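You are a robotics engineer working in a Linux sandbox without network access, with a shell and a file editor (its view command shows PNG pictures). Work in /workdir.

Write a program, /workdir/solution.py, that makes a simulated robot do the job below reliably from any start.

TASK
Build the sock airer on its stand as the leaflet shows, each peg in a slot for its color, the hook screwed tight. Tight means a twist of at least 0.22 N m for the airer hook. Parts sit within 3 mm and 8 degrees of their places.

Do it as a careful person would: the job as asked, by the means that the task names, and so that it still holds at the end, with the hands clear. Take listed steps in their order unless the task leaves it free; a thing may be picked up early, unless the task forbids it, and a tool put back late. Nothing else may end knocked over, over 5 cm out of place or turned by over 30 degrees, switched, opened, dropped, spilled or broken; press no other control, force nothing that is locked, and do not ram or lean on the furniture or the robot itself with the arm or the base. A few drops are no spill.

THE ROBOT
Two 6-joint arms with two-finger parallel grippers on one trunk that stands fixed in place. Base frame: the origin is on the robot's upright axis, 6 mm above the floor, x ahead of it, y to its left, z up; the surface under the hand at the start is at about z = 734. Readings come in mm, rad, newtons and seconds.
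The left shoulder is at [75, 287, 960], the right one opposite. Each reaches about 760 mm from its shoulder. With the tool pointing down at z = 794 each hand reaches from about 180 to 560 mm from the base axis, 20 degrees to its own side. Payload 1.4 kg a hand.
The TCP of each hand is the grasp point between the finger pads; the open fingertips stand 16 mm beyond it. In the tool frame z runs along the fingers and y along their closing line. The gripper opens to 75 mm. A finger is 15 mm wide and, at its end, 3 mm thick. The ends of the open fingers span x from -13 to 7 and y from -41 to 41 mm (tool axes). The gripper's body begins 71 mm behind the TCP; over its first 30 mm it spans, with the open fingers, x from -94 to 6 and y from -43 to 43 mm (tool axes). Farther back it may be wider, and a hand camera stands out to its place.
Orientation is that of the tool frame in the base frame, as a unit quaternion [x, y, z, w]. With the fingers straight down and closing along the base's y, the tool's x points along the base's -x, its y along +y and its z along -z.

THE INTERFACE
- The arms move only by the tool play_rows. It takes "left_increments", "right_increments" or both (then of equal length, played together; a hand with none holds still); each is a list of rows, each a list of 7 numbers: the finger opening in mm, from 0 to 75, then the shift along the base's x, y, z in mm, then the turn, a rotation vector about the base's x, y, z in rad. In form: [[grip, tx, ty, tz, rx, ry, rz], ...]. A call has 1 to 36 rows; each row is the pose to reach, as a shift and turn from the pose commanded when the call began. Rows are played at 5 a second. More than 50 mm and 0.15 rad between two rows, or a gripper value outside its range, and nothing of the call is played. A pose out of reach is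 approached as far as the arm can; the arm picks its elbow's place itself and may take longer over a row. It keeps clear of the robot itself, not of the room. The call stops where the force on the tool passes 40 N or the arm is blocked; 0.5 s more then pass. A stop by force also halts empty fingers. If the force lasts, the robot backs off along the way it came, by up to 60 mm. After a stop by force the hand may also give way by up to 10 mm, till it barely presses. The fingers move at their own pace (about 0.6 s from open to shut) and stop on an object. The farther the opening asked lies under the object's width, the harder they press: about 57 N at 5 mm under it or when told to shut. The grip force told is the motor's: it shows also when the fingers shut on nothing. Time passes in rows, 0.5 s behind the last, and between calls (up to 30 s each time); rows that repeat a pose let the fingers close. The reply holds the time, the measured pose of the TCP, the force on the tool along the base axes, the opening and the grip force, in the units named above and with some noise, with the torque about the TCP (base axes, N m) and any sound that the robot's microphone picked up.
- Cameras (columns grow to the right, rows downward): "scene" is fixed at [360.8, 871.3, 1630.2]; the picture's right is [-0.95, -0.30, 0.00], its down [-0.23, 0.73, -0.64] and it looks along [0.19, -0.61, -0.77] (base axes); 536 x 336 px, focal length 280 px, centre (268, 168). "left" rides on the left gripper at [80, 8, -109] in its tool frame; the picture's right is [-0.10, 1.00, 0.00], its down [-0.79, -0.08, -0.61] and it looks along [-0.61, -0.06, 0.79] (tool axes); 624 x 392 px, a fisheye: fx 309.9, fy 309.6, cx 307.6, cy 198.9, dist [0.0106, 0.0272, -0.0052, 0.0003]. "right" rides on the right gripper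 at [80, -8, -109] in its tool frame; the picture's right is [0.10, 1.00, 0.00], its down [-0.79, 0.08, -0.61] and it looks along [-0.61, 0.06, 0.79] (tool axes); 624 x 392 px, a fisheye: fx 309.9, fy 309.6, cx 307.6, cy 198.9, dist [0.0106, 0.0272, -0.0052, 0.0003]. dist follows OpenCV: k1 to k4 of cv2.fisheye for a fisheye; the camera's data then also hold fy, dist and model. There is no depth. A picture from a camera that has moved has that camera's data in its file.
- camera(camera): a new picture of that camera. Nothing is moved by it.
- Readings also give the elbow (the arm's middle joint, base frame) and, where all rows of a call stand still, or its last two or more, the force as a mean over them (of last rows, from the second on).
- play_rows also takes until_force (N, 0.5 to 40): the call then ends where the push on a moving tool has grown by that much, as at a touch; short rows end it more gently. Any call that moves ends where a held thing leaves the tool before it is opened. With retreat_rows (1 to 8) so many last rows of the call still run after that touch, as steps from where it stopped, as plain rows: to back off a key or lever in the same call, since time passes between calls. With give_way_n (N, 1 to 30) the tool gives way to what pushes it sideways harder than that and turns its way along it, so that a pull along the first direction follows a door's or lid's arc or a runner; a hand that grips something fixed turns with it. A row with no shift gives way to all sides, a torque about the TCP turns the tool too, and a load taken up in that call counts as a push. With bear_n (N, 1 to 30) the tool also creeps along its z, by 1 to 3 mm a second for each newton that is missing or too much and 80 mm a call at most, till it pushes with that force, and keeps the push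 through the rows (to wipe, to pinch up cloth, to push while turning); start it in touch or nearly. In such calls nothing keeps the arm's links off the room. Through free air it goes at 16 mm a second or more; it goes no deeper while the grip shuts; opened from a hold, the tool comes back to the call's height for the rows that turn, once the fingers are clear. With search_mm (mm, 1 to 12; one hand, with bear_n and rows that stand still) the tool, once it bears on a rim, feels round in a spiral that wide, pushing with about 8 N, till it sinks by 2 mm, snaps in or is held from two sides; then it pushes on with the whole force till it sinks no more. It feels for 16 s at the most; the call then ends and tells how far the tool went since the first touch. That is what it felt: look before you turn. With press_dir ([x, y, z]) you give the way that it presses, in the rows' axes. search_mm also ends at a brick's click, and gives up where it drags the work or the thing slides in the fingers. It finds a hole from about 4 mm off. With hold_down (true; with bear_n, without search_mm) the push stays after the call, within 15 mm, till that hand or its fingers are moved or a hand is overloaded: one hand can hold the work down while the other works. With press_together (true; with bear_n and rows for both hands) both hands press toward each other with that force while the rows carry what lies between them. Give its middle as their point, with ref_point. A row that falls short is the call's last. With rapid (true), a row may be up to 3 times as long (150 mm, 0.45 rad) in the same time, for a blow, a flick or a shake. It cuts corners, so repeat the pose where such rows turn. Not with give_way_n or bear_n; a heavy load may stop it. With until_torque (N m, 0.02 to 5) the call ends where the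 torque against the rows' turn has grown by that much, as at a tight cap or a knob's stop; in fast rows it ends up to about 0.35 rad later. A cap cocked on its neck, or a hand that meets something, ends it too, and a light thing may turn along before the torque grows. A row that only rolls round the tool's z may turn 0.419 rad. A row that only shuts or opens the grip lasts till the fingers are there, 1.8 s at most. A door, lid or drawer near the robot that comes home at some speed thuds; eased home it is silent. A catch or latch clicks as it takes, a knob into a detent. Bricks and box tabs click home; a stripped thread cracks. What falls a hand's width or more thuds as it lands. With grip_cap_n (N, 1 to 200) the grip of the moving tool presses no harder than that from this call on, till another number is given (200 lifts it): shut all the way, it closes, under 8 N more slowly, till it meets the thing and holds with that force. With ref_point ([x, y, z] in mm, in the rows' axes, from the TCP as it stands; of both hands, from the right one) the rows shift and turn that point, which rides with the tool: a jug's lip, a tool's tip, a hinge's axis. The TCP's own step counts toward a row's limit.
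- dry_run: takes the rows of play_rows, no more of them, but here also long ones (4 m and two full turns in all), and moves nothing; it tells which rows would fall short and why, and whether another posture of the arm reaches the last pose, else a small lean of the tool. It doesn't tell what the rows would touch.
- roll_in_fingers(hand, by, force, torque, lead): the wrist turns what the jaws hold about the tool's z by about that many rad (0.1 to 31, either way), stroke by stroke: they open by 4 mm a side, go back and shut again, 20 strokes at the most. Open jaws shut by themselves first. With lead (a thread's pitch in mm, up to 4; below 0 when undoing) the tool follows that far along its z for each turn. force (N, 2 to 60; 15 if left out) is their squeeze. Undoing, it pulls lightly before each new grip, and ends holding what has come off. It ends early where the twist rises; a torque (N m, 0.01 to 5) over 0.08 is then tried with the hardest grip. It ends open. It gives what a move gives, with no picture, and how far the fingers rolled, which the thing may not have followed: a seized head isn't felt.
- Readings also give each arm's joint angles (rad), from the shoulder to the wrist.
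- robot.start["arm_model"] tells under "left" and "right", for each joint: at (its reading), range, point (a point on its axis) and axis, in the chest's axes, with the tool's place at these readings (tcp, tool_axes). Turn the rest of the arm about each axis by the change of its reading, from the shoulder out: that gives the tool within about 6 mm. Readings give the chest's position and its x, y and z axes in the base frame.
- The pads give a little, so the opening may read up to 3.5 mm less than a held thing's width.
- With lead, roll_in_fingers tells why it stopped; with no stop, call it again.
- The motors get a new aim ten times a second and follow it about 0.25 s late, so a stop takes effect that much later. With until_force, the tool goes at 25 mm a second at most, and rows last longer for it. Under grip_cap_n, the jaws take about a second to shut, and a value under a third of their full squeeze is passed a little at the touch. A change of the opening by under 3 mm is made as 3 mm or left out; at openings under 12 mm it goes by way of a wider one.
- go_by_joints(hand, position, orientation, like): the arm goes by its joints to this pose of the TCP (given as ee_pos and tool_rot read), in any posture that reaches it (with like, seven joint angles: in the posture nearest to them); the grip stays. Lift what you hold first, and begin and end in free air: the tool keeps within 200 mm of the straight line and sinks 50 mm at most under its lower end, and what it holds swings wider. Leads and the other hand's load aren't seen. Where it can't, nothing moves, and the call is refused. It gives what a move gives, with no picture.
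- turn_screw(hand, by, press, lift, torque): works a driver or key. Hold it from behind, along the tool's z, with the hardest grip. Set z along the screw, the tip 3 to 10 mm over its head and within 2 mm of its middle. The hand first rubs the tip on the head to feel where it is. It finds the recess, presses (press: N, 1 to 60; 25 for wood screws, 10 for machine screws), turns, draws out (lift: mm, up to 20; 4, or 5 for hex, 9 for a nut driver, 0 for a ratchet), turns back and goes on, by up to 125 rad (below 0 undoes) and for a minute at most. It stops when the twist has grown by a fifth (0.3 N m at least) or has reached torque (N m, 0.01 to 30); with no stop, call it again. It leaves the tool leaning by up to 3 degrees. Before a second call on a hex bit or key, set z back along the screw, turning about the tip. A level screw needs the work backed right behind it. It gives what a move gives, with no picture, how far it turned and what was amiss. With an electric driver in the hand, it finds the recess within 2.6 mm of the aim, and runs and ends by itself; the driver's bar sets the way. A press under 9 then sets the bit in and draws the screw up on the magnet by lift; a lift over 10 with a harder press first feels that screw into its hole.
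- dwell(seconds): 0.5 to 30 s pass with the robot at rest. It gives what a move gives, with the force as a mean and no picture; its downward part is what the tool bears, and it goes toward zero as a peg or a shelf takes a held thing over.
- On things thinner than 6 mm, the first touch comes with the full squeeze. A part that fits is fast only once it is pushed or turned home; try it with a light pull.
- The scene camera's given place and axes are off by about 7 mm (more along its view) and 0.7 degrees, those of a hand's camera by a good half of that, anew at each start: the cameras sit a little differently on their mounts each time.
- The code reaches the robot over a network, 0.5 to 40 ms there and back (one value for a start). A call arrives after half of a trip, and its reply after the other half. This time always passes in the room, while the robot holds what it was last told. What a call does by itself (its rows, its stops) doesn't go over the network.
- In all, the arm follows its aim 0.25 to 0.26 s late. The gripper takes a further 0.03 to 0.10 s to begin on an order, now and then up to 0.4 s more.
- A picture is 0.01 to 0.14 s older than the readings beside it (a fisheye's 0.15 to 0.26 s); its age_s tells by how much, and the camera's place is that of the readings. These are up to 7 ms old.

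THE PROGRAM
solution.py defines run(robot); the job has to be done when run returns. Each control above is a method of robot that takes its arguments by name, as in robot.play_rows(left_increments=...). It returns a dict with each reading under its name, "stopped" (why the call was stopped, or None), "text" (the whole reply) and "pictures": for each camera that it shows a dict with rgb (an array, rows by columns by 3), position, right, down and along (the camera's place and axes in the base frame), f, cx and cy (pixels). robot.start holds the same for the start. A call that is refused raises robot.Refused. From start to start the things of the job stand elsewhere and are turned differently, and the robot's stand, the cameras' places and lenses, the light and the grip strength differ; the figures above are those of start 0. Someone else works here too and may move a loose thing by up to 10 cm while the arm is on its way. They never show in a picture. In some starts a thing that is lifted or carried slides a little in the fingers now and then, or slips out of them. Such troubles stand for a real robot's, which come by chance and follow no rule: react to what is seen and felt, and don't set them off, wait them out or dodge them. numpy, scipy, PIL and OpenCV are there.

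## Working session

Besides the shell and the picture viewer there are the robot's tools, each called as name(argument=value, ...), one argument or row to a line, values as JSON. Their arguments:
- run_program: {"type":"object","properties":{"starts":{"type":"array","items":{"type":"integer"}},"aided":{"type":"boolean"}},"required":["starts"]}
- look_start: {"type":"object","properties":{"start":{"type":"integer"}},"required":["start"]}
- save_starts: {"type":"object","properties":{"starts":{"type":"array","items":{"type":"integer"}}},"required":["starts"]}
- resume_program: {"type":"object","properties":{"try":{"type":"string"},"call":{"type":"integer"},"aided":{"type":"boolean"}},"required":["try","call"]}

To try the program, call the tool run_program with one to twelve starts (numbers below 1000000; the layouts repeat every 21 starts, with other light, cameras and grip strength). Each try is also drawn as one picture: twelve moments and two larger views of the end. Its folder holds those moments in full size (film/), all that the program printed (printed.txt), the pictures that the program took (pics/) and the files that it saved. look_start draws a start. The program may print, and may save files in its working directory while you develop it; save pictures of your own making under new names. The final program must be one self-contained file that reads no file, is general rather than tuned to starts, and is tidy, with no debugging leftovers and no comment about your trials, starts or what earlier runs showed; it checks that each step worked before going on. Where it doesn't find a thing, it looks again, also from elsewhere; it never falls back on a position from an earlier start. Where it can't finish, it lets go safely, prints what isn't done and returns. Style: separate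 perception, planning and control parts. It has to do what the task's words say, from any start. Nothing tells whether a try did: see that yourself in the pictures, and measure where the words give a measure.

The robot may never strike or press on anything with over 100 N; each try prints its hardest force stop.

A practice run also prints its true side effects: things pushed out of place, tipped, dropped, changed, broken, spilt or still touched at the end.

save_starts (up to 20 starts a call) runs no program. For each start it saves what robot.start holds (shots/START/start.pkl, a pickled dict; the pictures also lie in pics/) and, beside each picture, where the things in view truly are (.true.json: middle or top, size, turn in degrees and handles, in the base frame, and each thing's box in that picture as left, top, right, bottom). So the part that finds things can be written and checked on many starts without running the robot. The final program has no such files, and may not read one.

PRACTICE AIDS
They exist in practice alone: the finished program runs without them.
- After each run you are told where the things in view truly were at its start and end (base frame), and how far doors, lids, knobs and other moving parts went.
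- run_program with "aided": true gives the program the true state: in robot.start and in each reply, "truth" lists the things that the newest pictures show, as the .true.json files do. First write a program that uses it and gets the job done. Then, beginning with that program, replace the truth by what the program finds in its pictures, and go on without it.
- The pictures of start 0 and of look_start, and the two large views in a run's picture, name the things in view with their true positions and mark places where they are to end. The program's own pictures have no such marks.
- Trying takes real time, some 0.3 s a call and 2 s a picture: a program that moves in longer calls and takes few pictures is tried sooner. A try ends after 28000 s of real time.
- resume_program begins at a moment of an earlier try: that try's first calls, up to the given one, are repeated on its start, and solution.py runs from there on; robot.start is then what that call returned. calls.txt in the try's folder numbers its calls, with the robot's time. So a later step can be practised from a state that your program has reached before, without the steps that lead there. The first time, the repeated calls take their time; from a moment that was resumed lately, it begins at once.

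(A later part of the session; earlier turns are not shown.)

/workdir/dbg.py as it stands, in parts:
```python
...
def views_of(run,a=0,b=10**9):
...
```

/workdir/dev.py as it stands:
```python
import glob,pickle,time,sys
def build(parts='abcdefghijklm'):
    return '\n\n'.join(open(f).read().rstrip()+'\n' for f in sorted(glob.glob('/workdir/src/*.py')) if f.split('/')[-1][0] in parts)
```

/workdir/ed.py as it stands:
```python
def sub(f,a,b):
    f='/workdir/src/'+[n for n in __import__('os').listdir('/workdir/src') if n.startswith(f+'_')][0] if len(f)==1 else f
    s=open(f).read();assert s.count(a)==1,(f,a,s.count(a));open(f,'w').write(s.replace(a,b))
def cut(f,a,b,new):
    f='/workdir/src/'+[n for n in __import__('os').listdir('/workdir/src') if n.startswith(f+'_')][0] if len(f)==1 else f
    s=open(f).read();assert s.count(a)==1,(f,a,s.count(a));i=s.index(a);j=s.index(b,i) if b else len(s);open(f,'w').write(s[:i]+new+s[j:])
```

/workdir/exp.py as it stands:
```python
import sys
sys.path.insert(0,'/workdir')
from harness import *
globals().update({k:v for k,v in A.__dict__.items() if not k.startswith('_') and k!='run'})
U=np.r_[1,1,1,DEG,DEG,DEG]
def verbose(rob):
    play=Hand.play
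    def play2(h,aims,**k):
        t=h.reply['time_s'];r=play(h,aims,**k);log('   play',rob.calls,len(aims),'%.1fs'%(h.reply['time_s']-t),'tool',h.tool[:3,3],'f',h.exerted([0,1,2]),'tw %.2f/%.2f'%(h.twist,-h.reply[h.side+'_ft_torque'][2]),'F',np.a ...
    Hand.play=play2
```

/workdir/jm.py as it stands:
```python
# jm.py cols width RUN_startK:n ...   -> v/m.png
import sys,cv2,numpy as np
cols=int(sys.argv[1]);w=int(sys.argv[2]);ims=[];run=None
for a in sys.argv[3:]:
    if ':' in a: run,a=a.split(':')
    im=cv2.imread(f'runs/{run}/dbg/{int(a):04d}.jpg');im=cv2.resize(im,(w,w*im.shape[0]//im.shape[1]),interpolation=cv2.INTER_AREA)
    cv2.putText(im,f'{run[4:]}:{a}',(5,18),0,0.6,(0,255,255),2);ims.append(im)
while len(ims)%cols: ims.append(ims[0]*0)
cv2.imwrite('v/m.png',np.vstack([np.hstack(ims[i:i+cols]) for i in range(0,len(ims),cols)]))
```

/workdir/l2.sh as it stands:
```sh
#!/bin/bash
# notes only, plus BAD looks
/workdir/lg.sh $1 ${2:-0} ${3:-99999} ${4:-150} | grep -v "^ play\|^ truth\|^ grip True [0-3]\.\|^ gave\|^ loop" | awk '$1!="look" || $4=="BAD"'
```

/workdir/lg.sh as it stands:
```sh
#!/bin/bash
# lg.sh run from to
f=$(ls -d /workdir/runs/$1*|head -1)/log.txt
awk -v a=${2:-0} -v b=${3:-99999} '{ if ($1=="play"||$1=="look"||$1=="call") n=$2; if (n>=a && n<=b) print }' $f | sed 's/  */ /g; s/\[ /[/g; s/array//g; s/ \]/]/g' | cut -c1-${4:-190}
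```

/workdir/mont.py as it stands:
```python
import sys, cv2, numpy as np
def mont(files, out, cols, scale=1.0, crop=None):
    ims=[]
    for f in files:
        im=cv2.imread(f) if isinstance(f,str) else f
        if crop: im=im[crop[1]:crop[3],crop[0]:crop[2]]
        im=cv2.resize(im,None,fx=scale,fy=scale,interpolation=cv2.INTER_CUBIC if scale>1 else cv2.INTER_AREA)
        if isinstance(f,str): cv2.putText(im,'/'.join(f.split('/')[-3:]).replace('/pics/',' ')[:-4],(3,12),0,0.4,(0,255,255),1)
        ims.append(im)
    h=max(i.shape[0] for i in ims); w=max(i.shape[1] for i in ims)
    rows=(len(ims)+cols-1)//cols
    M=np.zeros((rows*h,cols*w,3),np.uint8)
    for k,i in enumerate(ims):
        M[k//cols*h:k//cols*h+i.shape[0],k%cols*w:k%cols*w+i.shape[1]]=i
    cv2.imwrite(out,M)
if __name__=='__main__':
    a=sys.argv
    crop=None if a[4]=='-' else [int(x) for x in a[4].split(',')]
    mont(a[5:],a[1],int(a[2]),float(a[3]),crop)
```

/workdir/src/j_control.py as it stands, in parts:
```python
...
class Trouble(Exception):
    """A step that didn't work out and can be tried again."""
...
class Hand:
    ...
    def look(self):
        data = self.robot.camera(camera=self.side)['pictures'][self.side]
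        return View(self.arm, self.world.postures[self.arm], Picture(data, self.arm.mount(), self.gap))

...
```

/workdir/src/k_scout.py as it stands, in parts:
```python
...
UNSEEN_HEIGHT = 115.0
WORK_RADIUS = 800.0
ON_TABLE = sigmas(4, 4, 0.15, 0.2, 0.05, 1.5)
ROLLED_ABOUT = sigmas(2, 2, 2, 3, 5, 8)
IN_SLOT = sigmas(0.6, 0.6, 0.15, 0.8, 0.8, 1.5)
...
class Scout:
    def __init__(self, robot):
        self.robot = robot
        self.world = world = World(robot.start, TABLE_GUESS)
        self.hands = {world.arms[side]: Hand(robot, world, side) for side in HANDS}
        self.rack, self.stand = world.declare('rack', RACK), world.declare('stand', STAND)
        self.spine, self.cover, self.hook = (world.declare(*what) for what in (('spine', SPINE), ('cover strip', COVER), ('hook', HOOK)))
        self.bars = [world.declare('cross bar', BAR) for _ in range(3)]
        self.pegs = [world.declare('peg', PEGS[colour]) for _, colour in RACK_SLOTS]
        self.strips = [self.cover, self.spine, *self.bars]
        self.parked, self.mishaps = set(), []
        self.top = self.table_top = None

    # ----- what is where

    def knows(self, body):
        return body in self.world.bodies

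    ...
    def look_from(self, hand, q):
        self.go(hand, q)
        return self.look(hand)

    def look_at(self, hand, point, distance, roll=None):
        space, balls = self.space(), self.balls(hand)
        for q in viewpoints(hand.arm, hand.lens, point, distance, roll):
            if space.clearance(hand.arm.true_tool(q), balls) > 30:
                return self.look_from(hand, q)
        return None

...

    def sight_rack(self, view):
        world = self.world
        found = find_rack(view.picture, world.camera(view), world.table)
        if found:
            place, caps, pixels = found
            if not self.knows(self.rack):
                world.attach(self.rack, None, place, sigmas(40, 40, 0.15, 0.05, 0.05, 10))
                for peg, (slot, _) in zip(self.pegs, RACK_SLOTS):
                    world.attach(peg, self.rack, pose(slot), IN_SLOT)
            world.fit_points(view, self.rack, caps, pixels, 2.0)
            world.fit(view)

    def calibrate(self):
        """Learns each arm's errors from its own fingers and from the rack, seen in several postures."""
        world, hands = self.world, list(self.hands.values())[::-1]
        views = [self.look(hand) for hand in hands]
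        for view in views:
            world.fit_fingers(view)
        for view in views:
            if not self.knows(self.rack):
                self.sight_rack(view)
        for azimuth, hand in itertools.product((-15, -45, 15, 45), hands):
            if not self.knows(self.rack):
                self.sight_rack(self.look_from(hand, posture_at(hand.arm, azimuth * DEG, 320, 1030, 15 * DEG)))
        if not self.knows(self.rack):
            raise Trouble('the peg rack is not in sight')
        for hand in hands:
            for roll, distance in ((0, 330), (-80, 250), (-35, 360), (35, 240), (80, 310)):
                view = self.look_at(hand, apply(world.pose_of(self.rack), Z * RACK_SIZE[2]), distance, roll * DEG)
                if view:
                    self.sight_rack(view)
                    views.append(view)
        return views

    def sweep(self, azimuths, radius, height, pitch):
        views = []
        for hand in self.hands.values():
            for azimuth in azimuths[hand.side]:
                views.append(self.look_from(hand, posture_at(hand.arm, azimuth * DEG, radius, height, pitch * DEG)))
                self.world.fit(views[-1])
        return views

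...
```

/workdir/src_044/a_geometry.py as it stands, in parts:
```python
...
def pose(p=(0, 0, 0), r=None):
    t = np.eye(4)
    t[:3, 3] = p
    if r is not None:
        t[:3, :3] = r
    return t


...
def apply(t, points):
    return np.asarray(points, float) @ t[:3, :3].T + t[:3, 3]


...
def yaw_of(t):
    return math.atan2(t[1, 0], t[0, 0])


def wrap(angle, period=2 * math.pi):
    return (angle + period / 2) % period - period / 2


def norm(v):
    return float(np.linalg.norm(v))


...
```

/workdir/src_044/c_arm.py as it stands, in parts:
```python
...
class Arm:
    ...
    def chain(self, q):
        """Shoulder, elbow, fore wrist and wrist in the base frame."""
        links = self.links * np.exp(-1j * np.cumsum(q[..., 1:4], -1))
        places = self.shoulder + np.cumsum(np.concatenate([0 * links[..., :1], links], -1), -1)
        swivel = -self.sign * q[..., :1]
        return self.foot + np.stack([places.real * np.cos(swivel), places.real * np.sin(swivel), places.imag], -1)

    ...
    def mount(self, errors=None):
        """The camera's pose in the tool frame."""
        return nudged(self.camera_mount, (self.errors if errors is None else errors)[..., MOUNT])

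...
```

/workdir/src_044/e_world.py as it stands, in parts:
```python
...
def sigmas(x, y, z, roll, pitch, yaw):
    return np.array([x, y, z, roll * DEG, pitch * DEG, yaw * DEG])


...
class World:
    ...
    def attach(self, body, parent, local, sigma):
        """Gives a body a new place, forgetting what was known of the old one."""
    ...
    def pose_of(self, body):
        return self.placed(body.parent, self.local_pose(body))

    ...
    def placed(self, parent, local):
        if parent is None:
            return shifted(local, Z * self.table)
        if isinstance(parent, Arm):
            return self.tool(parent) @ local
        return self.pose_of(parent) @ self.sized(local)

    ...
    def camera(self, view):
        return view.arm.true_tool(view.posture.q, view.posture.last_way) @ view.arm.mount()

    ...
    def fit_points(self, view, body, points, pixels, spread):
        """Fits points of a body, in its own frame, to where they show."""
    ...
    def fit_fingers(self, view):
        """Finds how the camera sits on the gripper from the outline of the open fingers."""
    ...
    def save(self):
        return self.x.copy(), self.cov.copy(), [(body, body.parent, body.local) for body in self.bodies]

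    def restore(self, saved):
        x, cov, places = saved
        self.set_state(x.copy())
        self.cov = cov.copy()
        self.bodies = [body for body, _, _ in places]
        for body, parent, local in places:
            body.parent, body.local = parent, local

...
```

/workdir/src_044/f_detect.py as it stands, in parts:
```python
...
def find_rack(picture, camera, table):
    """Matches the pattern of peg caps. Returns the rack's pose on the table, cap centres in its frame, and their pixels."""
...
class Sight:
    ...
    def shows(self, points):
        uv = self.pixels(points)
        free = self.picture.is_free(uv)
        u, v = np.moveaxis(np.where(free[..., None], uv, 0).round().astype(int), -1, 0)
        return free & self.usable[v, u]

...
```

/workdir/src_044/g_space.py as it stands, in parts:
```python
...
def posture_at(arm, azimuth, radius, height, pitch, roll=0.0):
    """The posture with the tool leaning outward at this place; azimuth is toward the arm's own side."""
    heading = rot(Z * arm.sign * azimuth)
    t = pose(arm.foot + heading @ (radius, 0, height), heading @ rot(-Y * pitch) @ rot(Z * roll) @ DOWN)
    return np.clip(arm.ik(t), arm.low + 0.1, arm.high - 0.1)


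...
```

View /workdir/v/m.png

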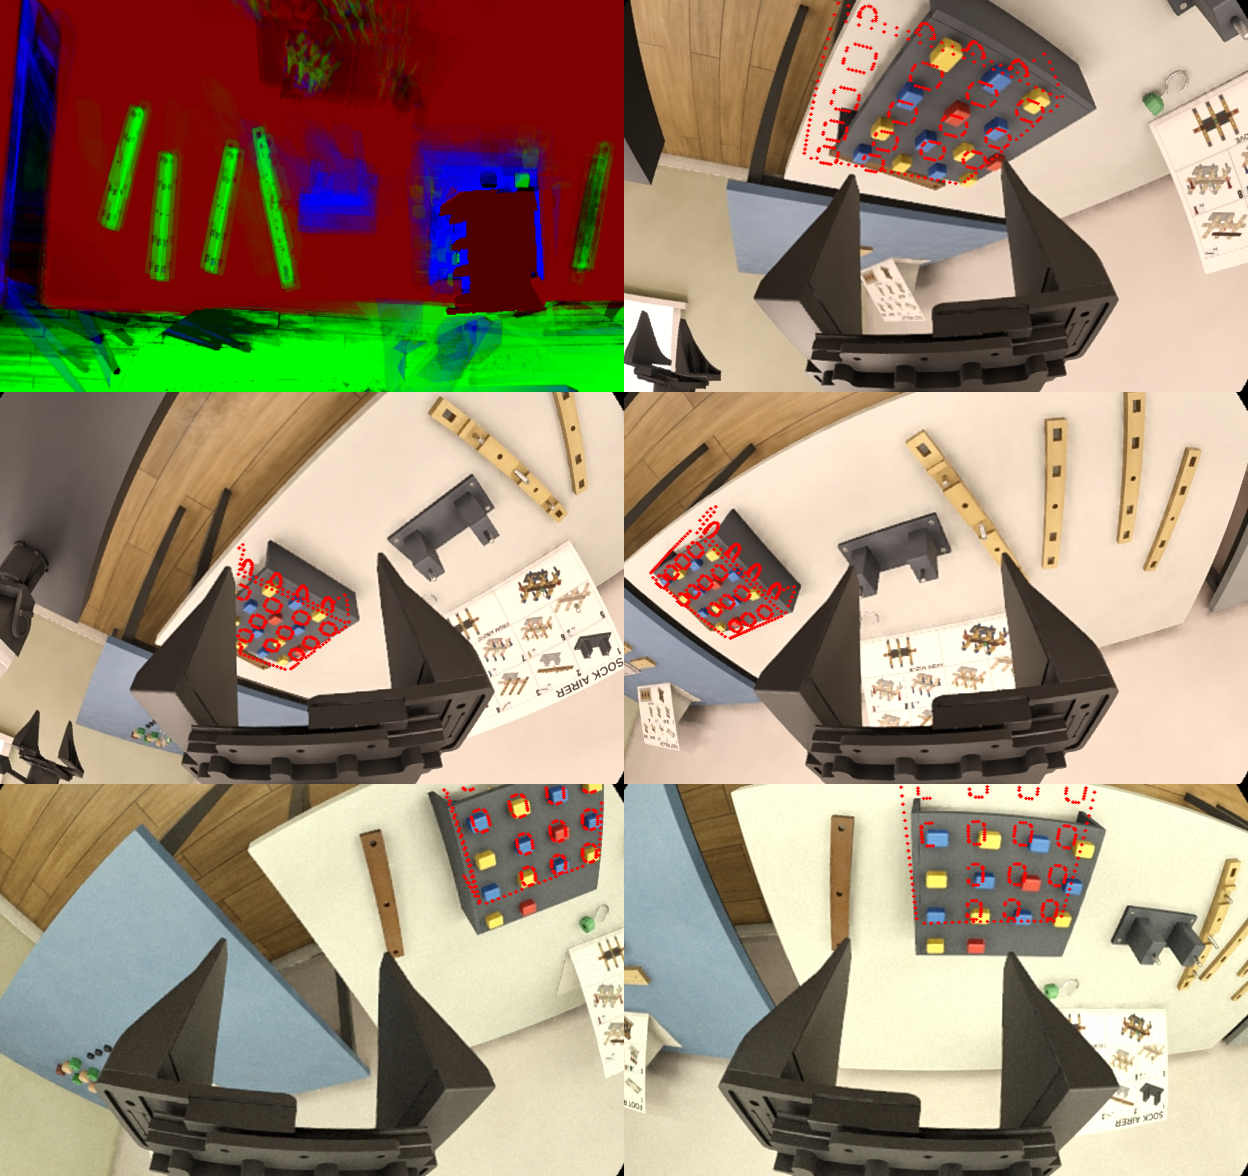

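```bash
cd /workdir && cat > t85.py <<'E'
from dbg import *
for run in sys.argv[1:]:
    J,W,V=views_of(run,1,33)
    out=[]
    for v in V:
        errors=v.arm.errors.copy();errors[:MOUNT.start]=0;errors[MOUNT.stop:]=0
        r=[]
        for cam in (v.arm.fk(v.posture.q)@v.arm.mount(),W.camera(v)):
            f=find_rack(v.picture,cam,734);r.append('%d:%.0f'%(len(f[1]),abs(wrap(yaw_of(f[0])-yaw_of(J.rack.local)))/DEG)+'!'*int(cam is not None and len(r)==1 and norm((f[0]-J.rack.local)[:2,3])>25) if f else '-')
        out.append('/'.join(r))
    print(run,*out)
E
python3 t85.py 044_start14 044_start3 044_start5 044_start7 044_start9 044_start11 044_start16 044_start18 043_start1 043_start13 043_start17 043_start20; python3 -c "
from mont import mont;import cv2
mont([cv2.imread('runs/044_start14/pics/'+n) for n in ('001_right.png','002_left.png')],'v/m.png',2)"
```

```text
044_start14 8:2/8:1 10:85/10:83 13:87/13:87! 12:86/12:84! 14:87/14:86! 13:87/13:87! 14:87/14:86! 13:85/13:82! 12:85/12:83! 13:85/13:83! 14:85/14:83! 13:86/13:83!
044_start3 -/- 9:2/9:0 14:4/14:0 14:4/14:1 14:5/14:0 14:4/14:0 14:3/14:0 14:2/14:0 14:1/14:0 14:2/14:0 13:2/13:0 14:2/14:0
044_start5 14:5/14:0 13:0/13:0 14:5/14:0 13:5/13:0 14:5/14:0 12:4/12:0 14:5/14:0 14:0/14:0 14:0/14:0 14:0/14:0 14:0/14:1 14:0/14:0 13:0/13:0
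044_start7 11:0/11:0 13:3/13:0 14:0/14:0 13:1/13:0 14:0/14:0 13:1/13:1 14:0/14:0 14:4/14:0 14:3/14:0 14:3/14:0 14:4/14:0 14:4/14:0 12:3/12:0
044_start9 13:0/13:1 14:1/14:0 14:0/14:0 12:1/12:1 14:0/14:0 13:1/13:0 14:1/14:0 14:2/14:0 14:1/14:0 14:2/14:0 14:0/14:0 14:0/14:0 8:2/8:1
044_start11 14:3/14:0 14:3/14:0 13:3/13:0 13:2/13:0 14:3/14:0 12:3/12:0 14:3/14:1 14:1/14:1 14:1/14:0 14:2/14:0 14:3/14:0 14:2/14:0
044_start16 11:1/11:0 13:1/13:0 14:1/14:0 13:1/13:0 14:1/14:0 13:0/13:0 14:0/14:0 14:2/14:1 14:1/14:1 14:1/14:1 14:1/14:0 14:1/14:0 10:2/10:1
044_start18 14:3/14:0 14:2/14:0 14:2/14:0 13:2/13:0 14:2/14:0 12:2/12:0 14:1/14:0 14:3/14:0 13:3/13:1 14:2/14:0 14:2/14:0 14:2/14:0 10:2/10:0
043_start1 13:4/13:0 14:3/14:0 14:3/14:0 13:2/13:1 14:1/14:0 12:2/12:0 14:2/14:0 14:0/14:0 14:1/14:0 14:2/14:0 14:2/14:0 14:1/14:0 9:3/9:0
043_start13 -/- 14:0/14:0 14:1/14:0 13:1/13:0 14:1/14:0 13:1/13:0 14:1/14:0 14:0/14:0 14:0/14:0 14:0/14:0 14:1/14:0 14:0/14:0
043_start17 14:2/14:0 14:0/14:0 14:2/14:1 13:1/13:0 14:2/14:0 13:3/13:1 14:1/14:0 14:0/14:0 14:1/14:0 14:1/14:1 13:1/13:0 14:1/14:0 14:1/14:1
043_start20 14:2/14:0 14:0/14:0 14:2/14:0 13:3/13:0 14:3/14:0 13:1/13:1 14:2/14:0 14:0/14:0 14:0/14:0 14:1/14:0 14:2/14:1 14:1/14:0 8:0/7:0
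```

View /workdir/v/m.png

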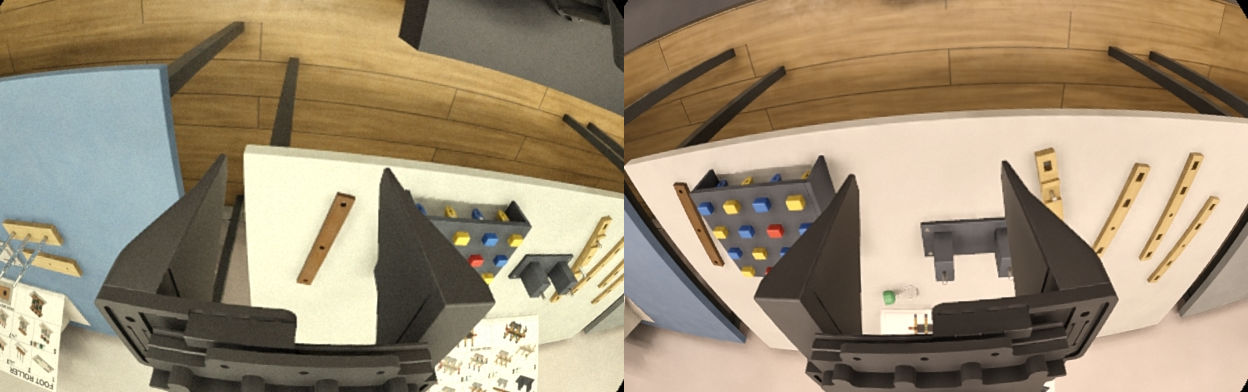

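```bash
cd /workdir && python3 - <<'E'
from ed import *
cut('k',"    def sight_rack","    def sweep",'''    def sight_rack(self, view):
        """Fits the model to the pattern of caps if enough of it shows. Returns the rack's rough place if any of it does."""
        world = self.world
        found = view and find_rack(view.picture, world.camera(view), world.table)
        if not found:
            return None
        place, caps, pixels = found
        if len(caps) >= SURE_CAPS:
            if not self.knows(self.rack):
                world.attach(self.rack, None, place, sigmas(40, 40, 0.15, 0.05, 0.05, 10))
                for peg, (slot, _) in zip(self.pegs, RACK_SLOTS):
                    world.attach(peg, self.rack, pose(slot), IN_SLOT)
            world.fit_points(view, self.rack, caps, pixels, 2.0)
            world.fit(view)
        return apply(world.placed(None, place), Z * RACK_SIZE[2])

    def seek_rack(self, views):
        more = (self.look_from(hand, posture_at(hand.arm, azimuth * DEG, 320, 1030, 15 * DEG))
                for azimuth in (-15, -45, 15, 45) for hand in self.hands.values())
        for view in itertools.chain(views, more):
            hint = self.sight_rack(view)
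            if hint is not None and not self.knows(self.rack):
                self.sight_rack(self.look_at(self.hands[view.arm], hint, 330))
            if self.knows(self.rack):
                return
        raise Trouble('the peg rack is not in sight')

    def calibrate(self):
        """Learns each arm's errors from its own fingers and from the rack, seen in several postures."""
        world, hands = self.world, list(self.hands.values())[::-1]
        world.restore(self.blank)
        views = [self.look(hand) for hand in hands]
        for view in views:
            world.fit_fingers(view)
        self.seek_rack(views)
        for hand in hands:
            for roll, distance in ((0, 330), (-80, 250), (-35, 360), (35, 240), (80, 310)):
                view = self.look_at(hand, apply(world.pose_of(self.rack), Z * RACK_SIZE[2]), distance, roll * DEG)
                if view:
                    self.sight_rack(view)
                    views.append(view)
        return views

''')
sub('k',"        self.top = self.table_top = None\n","        self.top = self.table_top = None\n        self.blank = world.save()\n")
sub('k',"WORK_RADIUS = 800.0\n","WORK_RADIUS = 800.0\nSURE_CAPS = 12  # fewer of the rack's caps may match its pattern in a wrong way\n")
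E
./l2.sh 044_start3 53 262 230 | cut -c1-200
```

```text
PRINT 53 Done: looking round
route hook 10.8 [('left', '115', 'w29', ([-3.1, 5.2, 5.2]), ([477.7, 471.1, 763.5]), np.float32(0.4728961)), ('left', '59', 'w29', ([-7. , 11.7, 16.1]), ([551.2, 368.6, 747.]), np.float64(0.4687169603
 grip False 0.0 px [-0.7 0.2 -0.4 2.2 1. -0.6]
left -0.4 off [0.7 -0.4 -0.5 -0.1 -0.1 -0.1]
seat [4.8 0.9 -2.4 1.1 -5.3 -2.7]
route hook 6.2 [('left', '58', 'w29', ([-5.7, 12. , 16.3]), ([536.8, 361.5, 747.]), np.float64(0.45037857844188633)), ('left', '4', 'w29', ([-0.8, 0. , 18.9]), ([237.4, 502. , 864.]), 0.0)]
left -0.5 off [0.2 -3.3 0.5 -2.8 -0.5 0.8]
seat [-0.5 1.2 0. -2. -0.1 0.6]
route hook 0.8 [('left', '4', 'w29', ([-0.7, -0.4, 18.9]), ([237.4, 502. , 864.]), 0.0)]
route cross bar 1.4 [('left', '0', 'w28', ([28. , 0. , 17.5]), ([304.8, 427.9, 833.9]), 0.0)]
route cross bar 1.4 [('left', '16', 'w28', ([38.5, 0. , 18.6]), ([237.4, 502. , 833.9]), 0.0)]
route cross bar inf []
route cross bar 3.0 [('left', '16', 'w28', ([-45.7, 0. , 18.6]), ([170. , 576.1, 833.9]), 0.0)]
push [-135.5 901. 744.9] [33.4 -115.3 0.] left
PRINT 110 Trying again: the left arm fell short
route cross bar inf []
route cross bar 3.2 [('left', '24', 'w28', ([-47.7, 0. , 18.6]), ([170. , 576.1, 833.9]), 0.0)]
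push [-130.1 902.6 744.9] [-14.1 -119.2 0.] left
 look 112 l BAD 0.00 
shoved [-27.7 131.6 -0.1 0.1 0.1 -50.7]
route cross bar inf []
route cross bar 4.3 [('left', '16', 'w28', ([-45.7, 0. , 18.6]), ([169.9, 576.1, 833.9]), 0.0)]
push [-161.1 984. 744.9] [50.2 -109. 0.] left
shoved [13. -32.3 0. -0. -0. -29.6]
route cross bar inf []
route cross bar 2.7 [('left', '16', 'w28', ([-45.7, 0. , 18.6]), ([169.9, 576.1, 833.9]), 0.0)]
push [-104.2 858.4 744.9] [18.9 -67.4 0.] left
shoved [11.1 -7.1 -0. -0. -0. -2.3]
route cross bar 1.4 [('left', '8', 'w28', ([-43.8, 0. , 18.2]), ([169.9, 576.1, 834.]), 0.0)]
route cover strip 7.3 [('left', '32', 'w28', ([100.4, 0. , 18.3]), ([570. , 120. , 744.9]), 0.2443402273860158), ('left', '16', 'w28', ([30.2, 0. , 18.6]), ([237.3, 502. , 846.1]), 0.0)]
left -0.3 off [1.9 -1.6 0.7 -0.3 -0.4 -0.1]
seat [0. 0.4 0. -0. 0. 0.]
route cover strip 1.4 [('left', '16', 'w28', ([43.4, 0. , 18.6]), ([237.3, 502. , 846.1]), 0.0)]
route hook 0.8 [('left', '4', 'w29', ([-0.7, -0.4, 18.9]), ([237.3, 502. , 864.1]), 0.0)]
route cross bar 1.4 [('left', '0', 'w28', ([28.1, 0. , 17.5]), ([304.8, 427.8, 834.]), 0.0)]
route cross bar 1.5 [('left', '16', 'w28', ([-59.7, 0. , 18.6]), ([169.9, 576.1, 834.]), 0.0)]
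route cross bar 1.4 [('left', '8', 'w28', ([-43.8, 0. , 18.2]), ([169.9, 576.1, 834.]), 0.0)]
route cover strip 1.4 [('left', '16', 'w28', ([43.4, 0. , 18.6]), ([237.3, 502. , 846.1]), 0.0)]
PRINT 187 Done: clearing the site
route spine 1.0 [('left', '8', 'w28', ([-16.1, 0. , 18.2]), ([237.3, 502. , 820.]), 0.0)]
left 0.6 off [-0.2 -0.5 0.5 0.1 -0.2 -0.]
seat [-0.4 0.2 0.1 -0.3 -0.7 0.3]
PRINT 223 Done: the spine on the stand
route cross bar 1.0 [('left', '16', 'w28', ([38.5, 0. , 18.6]), ([237.6, 501.3, 834.1]), 0.0)]
 grip True 11.8 px [-2.8 0.4 -2. 0.5 5.1 0.1]
left 1.5 off [0.9 1.7 4.3 -4.2 3. -0.3]
PRINT 256 Trying again: the cross bar did not stay where it was put
```

```bash
cd /workdir && ./lg.sh 044_start3 107 118 260 | grep -v truth | cut -c1-230;echo; ./lg.sh 044_start3 232 256 200 | cut -c1-170;  ls runs/044_start3/dbg | grep jpg | awk '$1>"0230" && $1<"0262"' | tr '\n' ' '
```

```text
 play 107 4 1.3s tool [533.9 363.5 796.2] f [-0.3 0.3 0.5] tw -0.03/0.01 F [-2.2 -1.8 0.4] gap 58.0 
 look 108 l 0.70 
seat [-0.5 1.2 0. -2. -0.1 0.6]
route hook 0.8 [('left', '4', 'w29', ([-0.7, -0.4, 18.9]), ([237.4, 502. , 864.]), 0.0)]
route cross bar 1.4 [('left', '0', 'w28', ([28. , 0. , 17.5]), ([304.8, 427.9, 833.9]), 0.0)]
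route cross bar 1.4 [('left', '16', 'w28', ([38.5, 0. , 18.6]), ([237.4, 502. , 833.9]), 0.0)]
route cross bar inf []
route cross bar 3.0 [('left', '16', 'w28', ([-45.7, 0. , 18.6]), ([170. , 576.1, 833.9]), 0.0)]
push [-135.5 901. 744.9] [33.4 -115.3 0.] left
 play 110 67 26.1s tool [-133.8 919.6 814.2] f [-0.5 0.9 -4.] tw 0.01/-0.02 F [0.6 -3.2 2.9] gap 3.2 
PRINT 110 Trying again: the left arm fell short
route cross bar inf []
route cross bar 3.2 [('left', '24', 'w28', ([-47.7, 0. , 18.6]), ([170. , 576.1, 833.9]), 0.0)]
push [-130.1 902.6 744.9] [-14.1 -119.2 0.] left
 play 111 17 11.9s tool [-124. 915.8 803.6] f [-1.1 2.2 -3.2] tw -0.08/-0.03 F [-0.7 1.2 3.7] gap 3.2 
 look 112 l BAD 0.00 
 play 113 1 1.2s tool [-124.9 915.8 803.1] f [-1.2 2.3 -3.2] tw -0.10/-0.03 F [1.7 -1.1 4.2] gap 3.2 
 play 114 21 4.8s tool [-143.6 769.2 800.3] f [-0.1 -0.7 -1.2] tw 0.03/-0.01 F [-1.6 3.5 0.8] gap 3.2 
 play 115 4 1.3s tool [-146.2 778.6 827.3] f [0. 0.8 -0.8] tw 0.10/-0.00 F [0.9 -0.9 -1.2] gap 3.2 
 play 116 21 5.0s tool [-113.4 800.5 880.] f [-0.4 -0.6 0.6] tw 0.08/0.02 F [-2.5 2.1 -0.1] gap 74.9 
 look 117 l 0.60 cross:207/0.02/51/0.04 d1.4
 play 118 16 4.8s tool [18.1 758.6 856.3] f [0.2 -0.1 1.3] tw -0.03/0.01 F [0.3 2.6 0.6] gap 74.9 

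 play 232 3 1.8s tool [71.1 737.1 764.] f [0.1 0.3 -1.5] tw 0.02/0.03 F [-0.7 -0.4 0.5] gap 27.4 
 play 233 4 1.4s tool [71.3 740.1 788.3] f [-0.1 -0.2 1.9] tw 0.00/0.01 F [0.1 -0.6 -1.4] gap 27.4 
 look 234 l 0.45 cross:124/0.07/32/0.06 d0.6
 truth cross*[-0.6 -1.8 1.5] cross[-13.5 11.8 1.9] cross[-0.4 -1.1 1.8] cover[-1.5 -0.1 1.9] spine[-0.7 -0.1 1.4] rackpegs[-0.8 0. 1.6]
 grip True 2.8 px [-0.6 0.3 -0.6 0.1 0. 0.2]
 play 235 25 6.5s tool [265.7 528.4 906.9] f [0.1 -0. 0.1] tw 0.09/0.03 F [1.4 2.7 0.4] gap 27.4 
 look 236 l 0.62 cross:41/0.10/14/0.07 d0.2 hook:52/0.00/27/0.00 d0.9 spine:202/0.86/71/0.89 d0.5
 truth cross*[-1.7 -1.1 2.3] cross[-13.5 11.8 1.9] cross[-0.4 -1.1 1.8] cover[-1.4 -0.1 1.9] spine[-0.7 -0.4 2.] rackpegs[-0.8 0. 1.6]
 grip True 0.3 px [-0.7 0.2 -0.5 0.2 0. 0.1]
 play 237 2 2.0s tool [265.2 527.1 894.6] f [0.5 0.4 -1.6] tw 0.09/0.02 F [-0.6 0. -0.5] gap 27.4 
 look 238 l 0.67 cross:30/0.13/13/0.08 d0.9 hook:51/0.00/26/0.00 d0.5 spine:216/0.88/74/0.89 d0.7
 truth cross*[-1.6 -0.9 1.9] cross[-13.5 11.8 1.9] cross[-0.4 -1.1 1.8] cover[-1.4 -0.1 1.9] spine[-0.8 -0.4 2.1] rackpegs[-0.8 0. 1.6]
 grip True 0.2 px [-0.7 0.2 -0.4 0. -0. 0.1]
 play 239 1 1.8s tool [265.2 526.8 889.8] f [0.4 0.4 -1.4] tw 0.04/0.01 F [-0.2 0.5 0.7] gap 27.4 
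 play 240 1 0.7s tool [266.2 527.8 889.] f [0.2 0.1 -0.5] tw 0.03/-0.03 F [0.1 0.3 -1.5] gap 27.4 
 play 241 1 0.7s tool [266.1 527.8 887.8] f [0.3 0.3 -1.4] tw 0.02/0.02 F [-0.4 0.1 -1.1] gap 27.4 
 play 242 1 0.8s tool [265.9 527.8 884.5] f [0.2 0.1 -0.8] tw 0.00/-0.02 F [-0.3 -0.3 -0.3] gap 27.4 
 play 243 1 0.7s tool [265.5 527.5 882.6] f [0.1 0.2 -1.] tw -0.01/0.01 F [-1.1 -0.6 -0.1] gap 27.4 
 play 244 3 1.1s tool [265.9 528.5 870.2] f [0.5 0.5 -2.5] tw 0.00/0.04 F [0.4 1.2 0.6] gap 27.4 
 play 245 3 1.2s tool [266.1 528. 856.1] f [0.6 0.5 -2.8] tw 0.02/-0.01 F [-1.4 -1.6 0.4] gap 27.4 
 play 246 2 0.9s tool [265.8 528.6 855.2] f [1.8 1.8 -8.] tw 0.01/-0.05 F [0.9 0.2 6.1] gap 27.4 
 play 247 1 0.8s tool [265.7 528.5 854.5] f [1.6 1.7 -7.4] tw 0.02/0.01 F [-0.1 0.6 1.9] gap 27.4 
 play 248 1 0.7s tool [266. 528.5 854.6] f [0.1 0.2 -2.] tw -0.02/-0.01 F [-1.3 -0.3 0.9] gap 27.4 
 look 249 l 0.70 hook:53/0.00/27/0.00 d1.0
 truth cross*[-1.7 -0.5 -4.6] cross[-13.5 11.8 1.9] cross[-0.4 -1.2 1.8] cover[-1.5 -0.2 1.9] spine[-0.9 -0.4 2.1] rackpegs[-0.8 -0. 1.6]
 grip True 11.8 px [-2.8 0.4 -2. 0.5 5.1 0.1]
left 1.5 off [0.9 1.7 4.3 -4.2 3. -0.3]
 play 250 3 2.1s tool [264.3 525.6 853.2] f [-0. -0.1 -0.4] tw 0.02/-0.02 F [-1.1 -0.6 0.3] gap 39.2 
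 play 251 4 1.3s tool [265.3 526.7 884.5] f [-0.3 -0.5 1.9] tw 0.03/-0.00 F [-1.9 -2. -1.3] gap 39.2 
 look 252 l 0.71 hook:51/0.00/26/0.00 d0.8 spine:224/0.89/74/0.92 d0.9
 truth cross[-2. -0.7 -6.2] cross[-13.5 11.8 1.9] cross[-0.4 -1.2 1.8] cover[-1.5 -0.2 1.9] spine[-1. -0.7 2.3] rackpegs[-0.8 -0. 1.6]
 play 253 12 4.3s tool [193.3 495.5 926.1] f [-0. -0.2 0.1] tw -0.05/-0.00 F [-0.6 -1.2 -1.3] gap 74.9 
 look 254 l 0.61 stand:54/0.43/35/0.20 d0.6 hook:59/0.00/32/0.00 d2.5
 truth cross[-13.5 11.8 1.9] cross[-0.4 -1.2 1.8] cover[-1.5 -0.2 1.9] spine[-1. -0.7 2.3] rackpegs[-0.8 -0. 1.6]
 play 255 25 6.9s tool [255.3 482.3 933.8] f [-0.1 0.1 -0.4] tw 0.04/0.02 F [-0.6 -1.3 -1.7] gap 74.9 
 look 256 l 0.65 stand:95/0.46/40/0.12 d5.0 cross:95/0.44/30/0.23 d11.1 spine:149/0.69/51/0.27 d3.2
 truth cross[-13.5 11.9 2.] cross[-0.2 -1.3 1.8] cover[-1.6 -0.3 1.9] spine[-0.8 -0.7 2.3] rackpegs[-0.8 -0.1 1.6]
PRINT 256 Trying again: the cross bar did not stay where it was put
0230.jpg 0234.jpg 0236.jpg 0238.jpg 0249.jpg 0252.jpg 0254.jpg 0256.jpg 0258.jpg 0260.jpg 
```

```bash
cd /workdir && ls && wc -l src/*.py && cat mk.py && cat solution.py && cat ed.py
```

```text
__pycache__
ba.pkl
ba.py
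dbg.py
dev.py
drops.py
dry.sh
dry2.sh
dry3.sh
e.py
ed.py
exp.py
geo.py
harness.py
held.pkl
jc.py
jm.py
kinfit.py
kinfit2.py
kinfit3.py
l2.sh
lay.py
lg.sh
lib0.py
meas.py
mk.py
mont.py
ns.py
off.py
pics
prides.pkl
prides2.pkl
runs
sfm.py
shots
sol_dev1.py
sol_full.py
sol_peg1.py
solution.py
src
src_034
src_037
src_040
src_042
src_043
src_044
src_v1
start0
t1.py
t10.py
t11.py
t12.py
t13.py
t14.py
t15.py
t16.py
t17.py
t18.py
t19.py
t2.py
t20.py
t21.py
t22.py
t23.py
t24.py
t25.py
t26.py
t27.py
t28.py
t29.py
t3.out
t3.py
t30.py
t31.py
t32.py
t33.py
t4.py
t40.py
t41.py
t42.py
t43.py
t44.py
t45.py
t46.py
t47.py
t48.py
t49.py
t5.py
t50.py
t51.py
t52.py
t53.py
t54.py
t55.py
t56.py
t57.py
t58.py
t59.py
t6.py
t60.py
t61.py
t62.py
t63.py
t64.py
t7.py
t70.py
t71.py
t72.py
t73.py
t74.py
t75.py
t76.py
t77.py
t78.py
t79.py
t8.py
t80.py
t81.py
t82.py
t83.py
t84.py
t85.py
t9.py
v
w0.pkl
    99 src/a_geometry.py
   175 src/b_shapes.py
   212 src/c_arm.py
   186 src/d_pictures.py
   326 src/e_world.py
   339 src/f_detect.py
   129 src/g_space.py
   302 src/h_grasps.py
   238 src/j_control.py
   375 src/k_scout.py
   301 src/l_worker.py
   338 src/m_builder.py
  3020 total
"""builds the self-contained solution.py"""
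import dev,re,ast
s=dev.build()
s=''.join(l for l in s.splitlines(True) if not re.match(r'\s*note\(',l))
assert 'note(' not in s;ast.parse(s)
open('solution.py','w').write(s);print(len(s.splitlines()),'lines')
import sys
sys.path.insert(0,'/workdir')
from exp import *
import traceback
def run(robot):
    J,rob=begin(robot,Builder);verbose(rob);A.print=lambda *a:(log('PRINT',rob.calls,*a),print(rob.calls,*a))
    B=A.Builder;A.Builder=lambda r:(setattr(A,"Builder",B),J)[1]
    try: A.run(rob)
    except Exception: log(traceback.format_exc());raise
    finally: checkpoint(J,rob,'end')
def sub(f,a,b):
    f='/workdir/src/'+[n for n in __import__('os').listdir('/workdir/src') if n.startswith(f+'_')][0] if len(f)==1 else f
    s=open(f).read();assert s.count(a)==1,(f,a,s.count(a));open(f,'w').write(s.replace(a,b))
def cut(f,a,b,new):
    f='/workdir/src/'+[n for n in __import__('os').listdir('/workdir/src') if n.startswith(f+'_')][0] if len(f)==1 else f
    s=open(f).read();assert s.count(a)==1,(f,a,s.count(a));i=s.index(a);j=s.index(b,i) if b else len(s);open(f,'w').write(s[:i]+new+s[j:])
```

```bash
cd /workdir && python3 jm.py 2 800 044_start3:249 252 254 256 && ls runs/044_start3 | head -20
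```

```text
calls.txt
ck_end.pkl
dbg
film
film.png
log.txt
pics
printed.txt
solution.py
```

View /workdir/v/m.png

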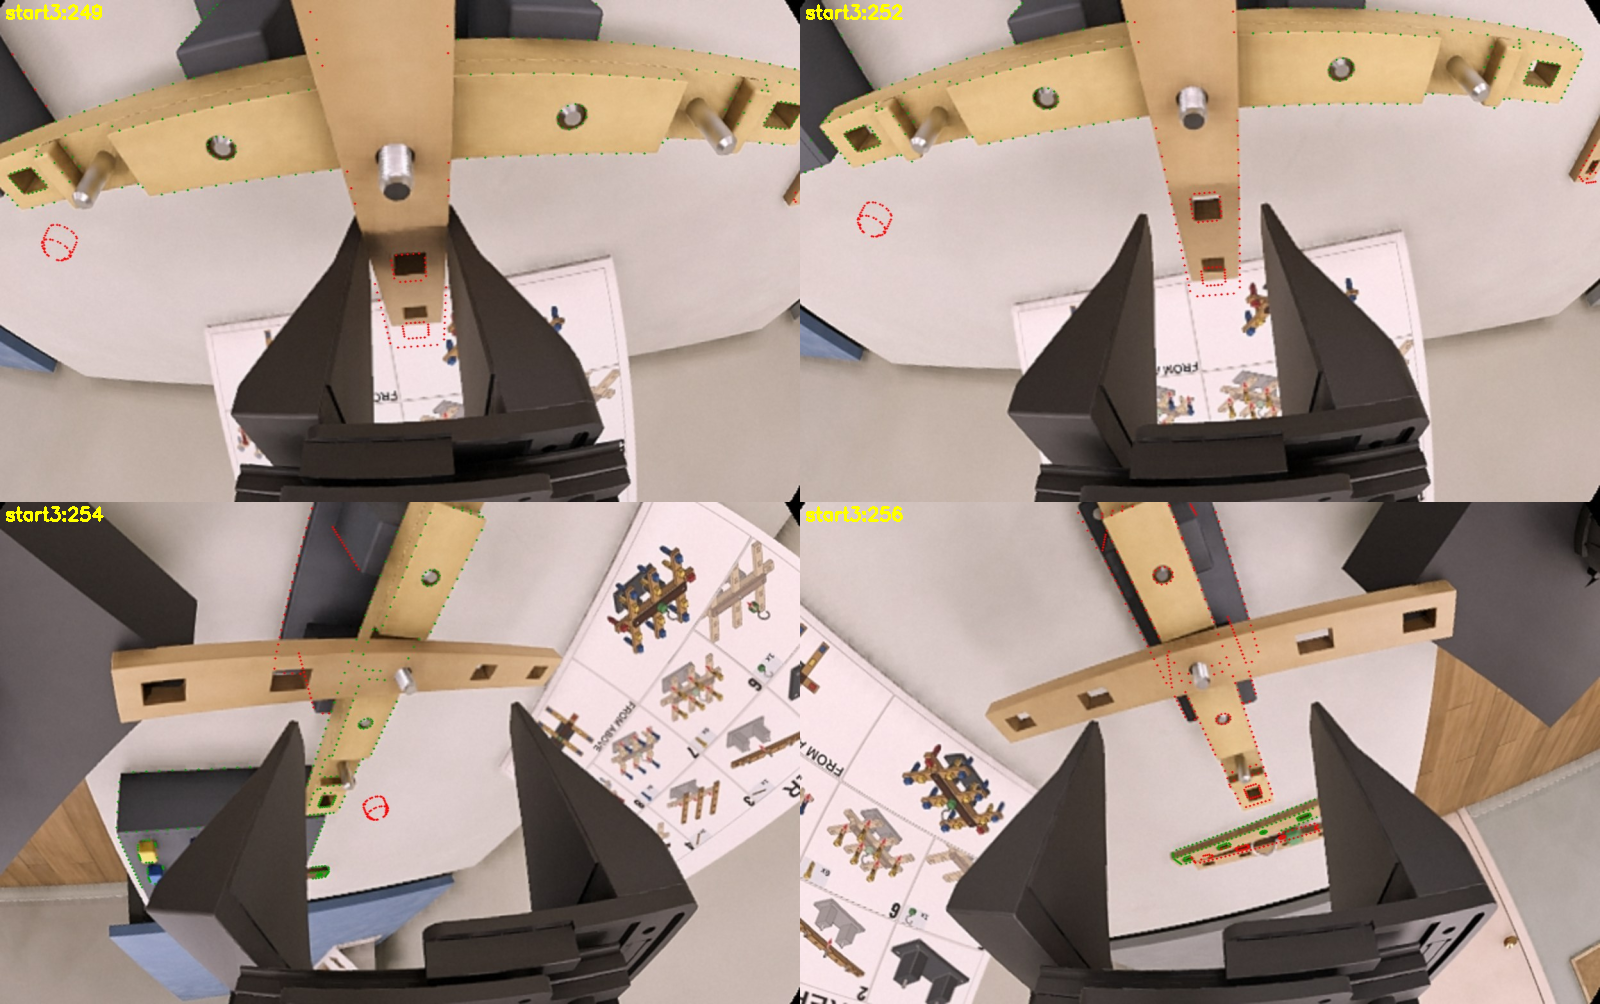

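View /workdir/runs/044_start3/film.png

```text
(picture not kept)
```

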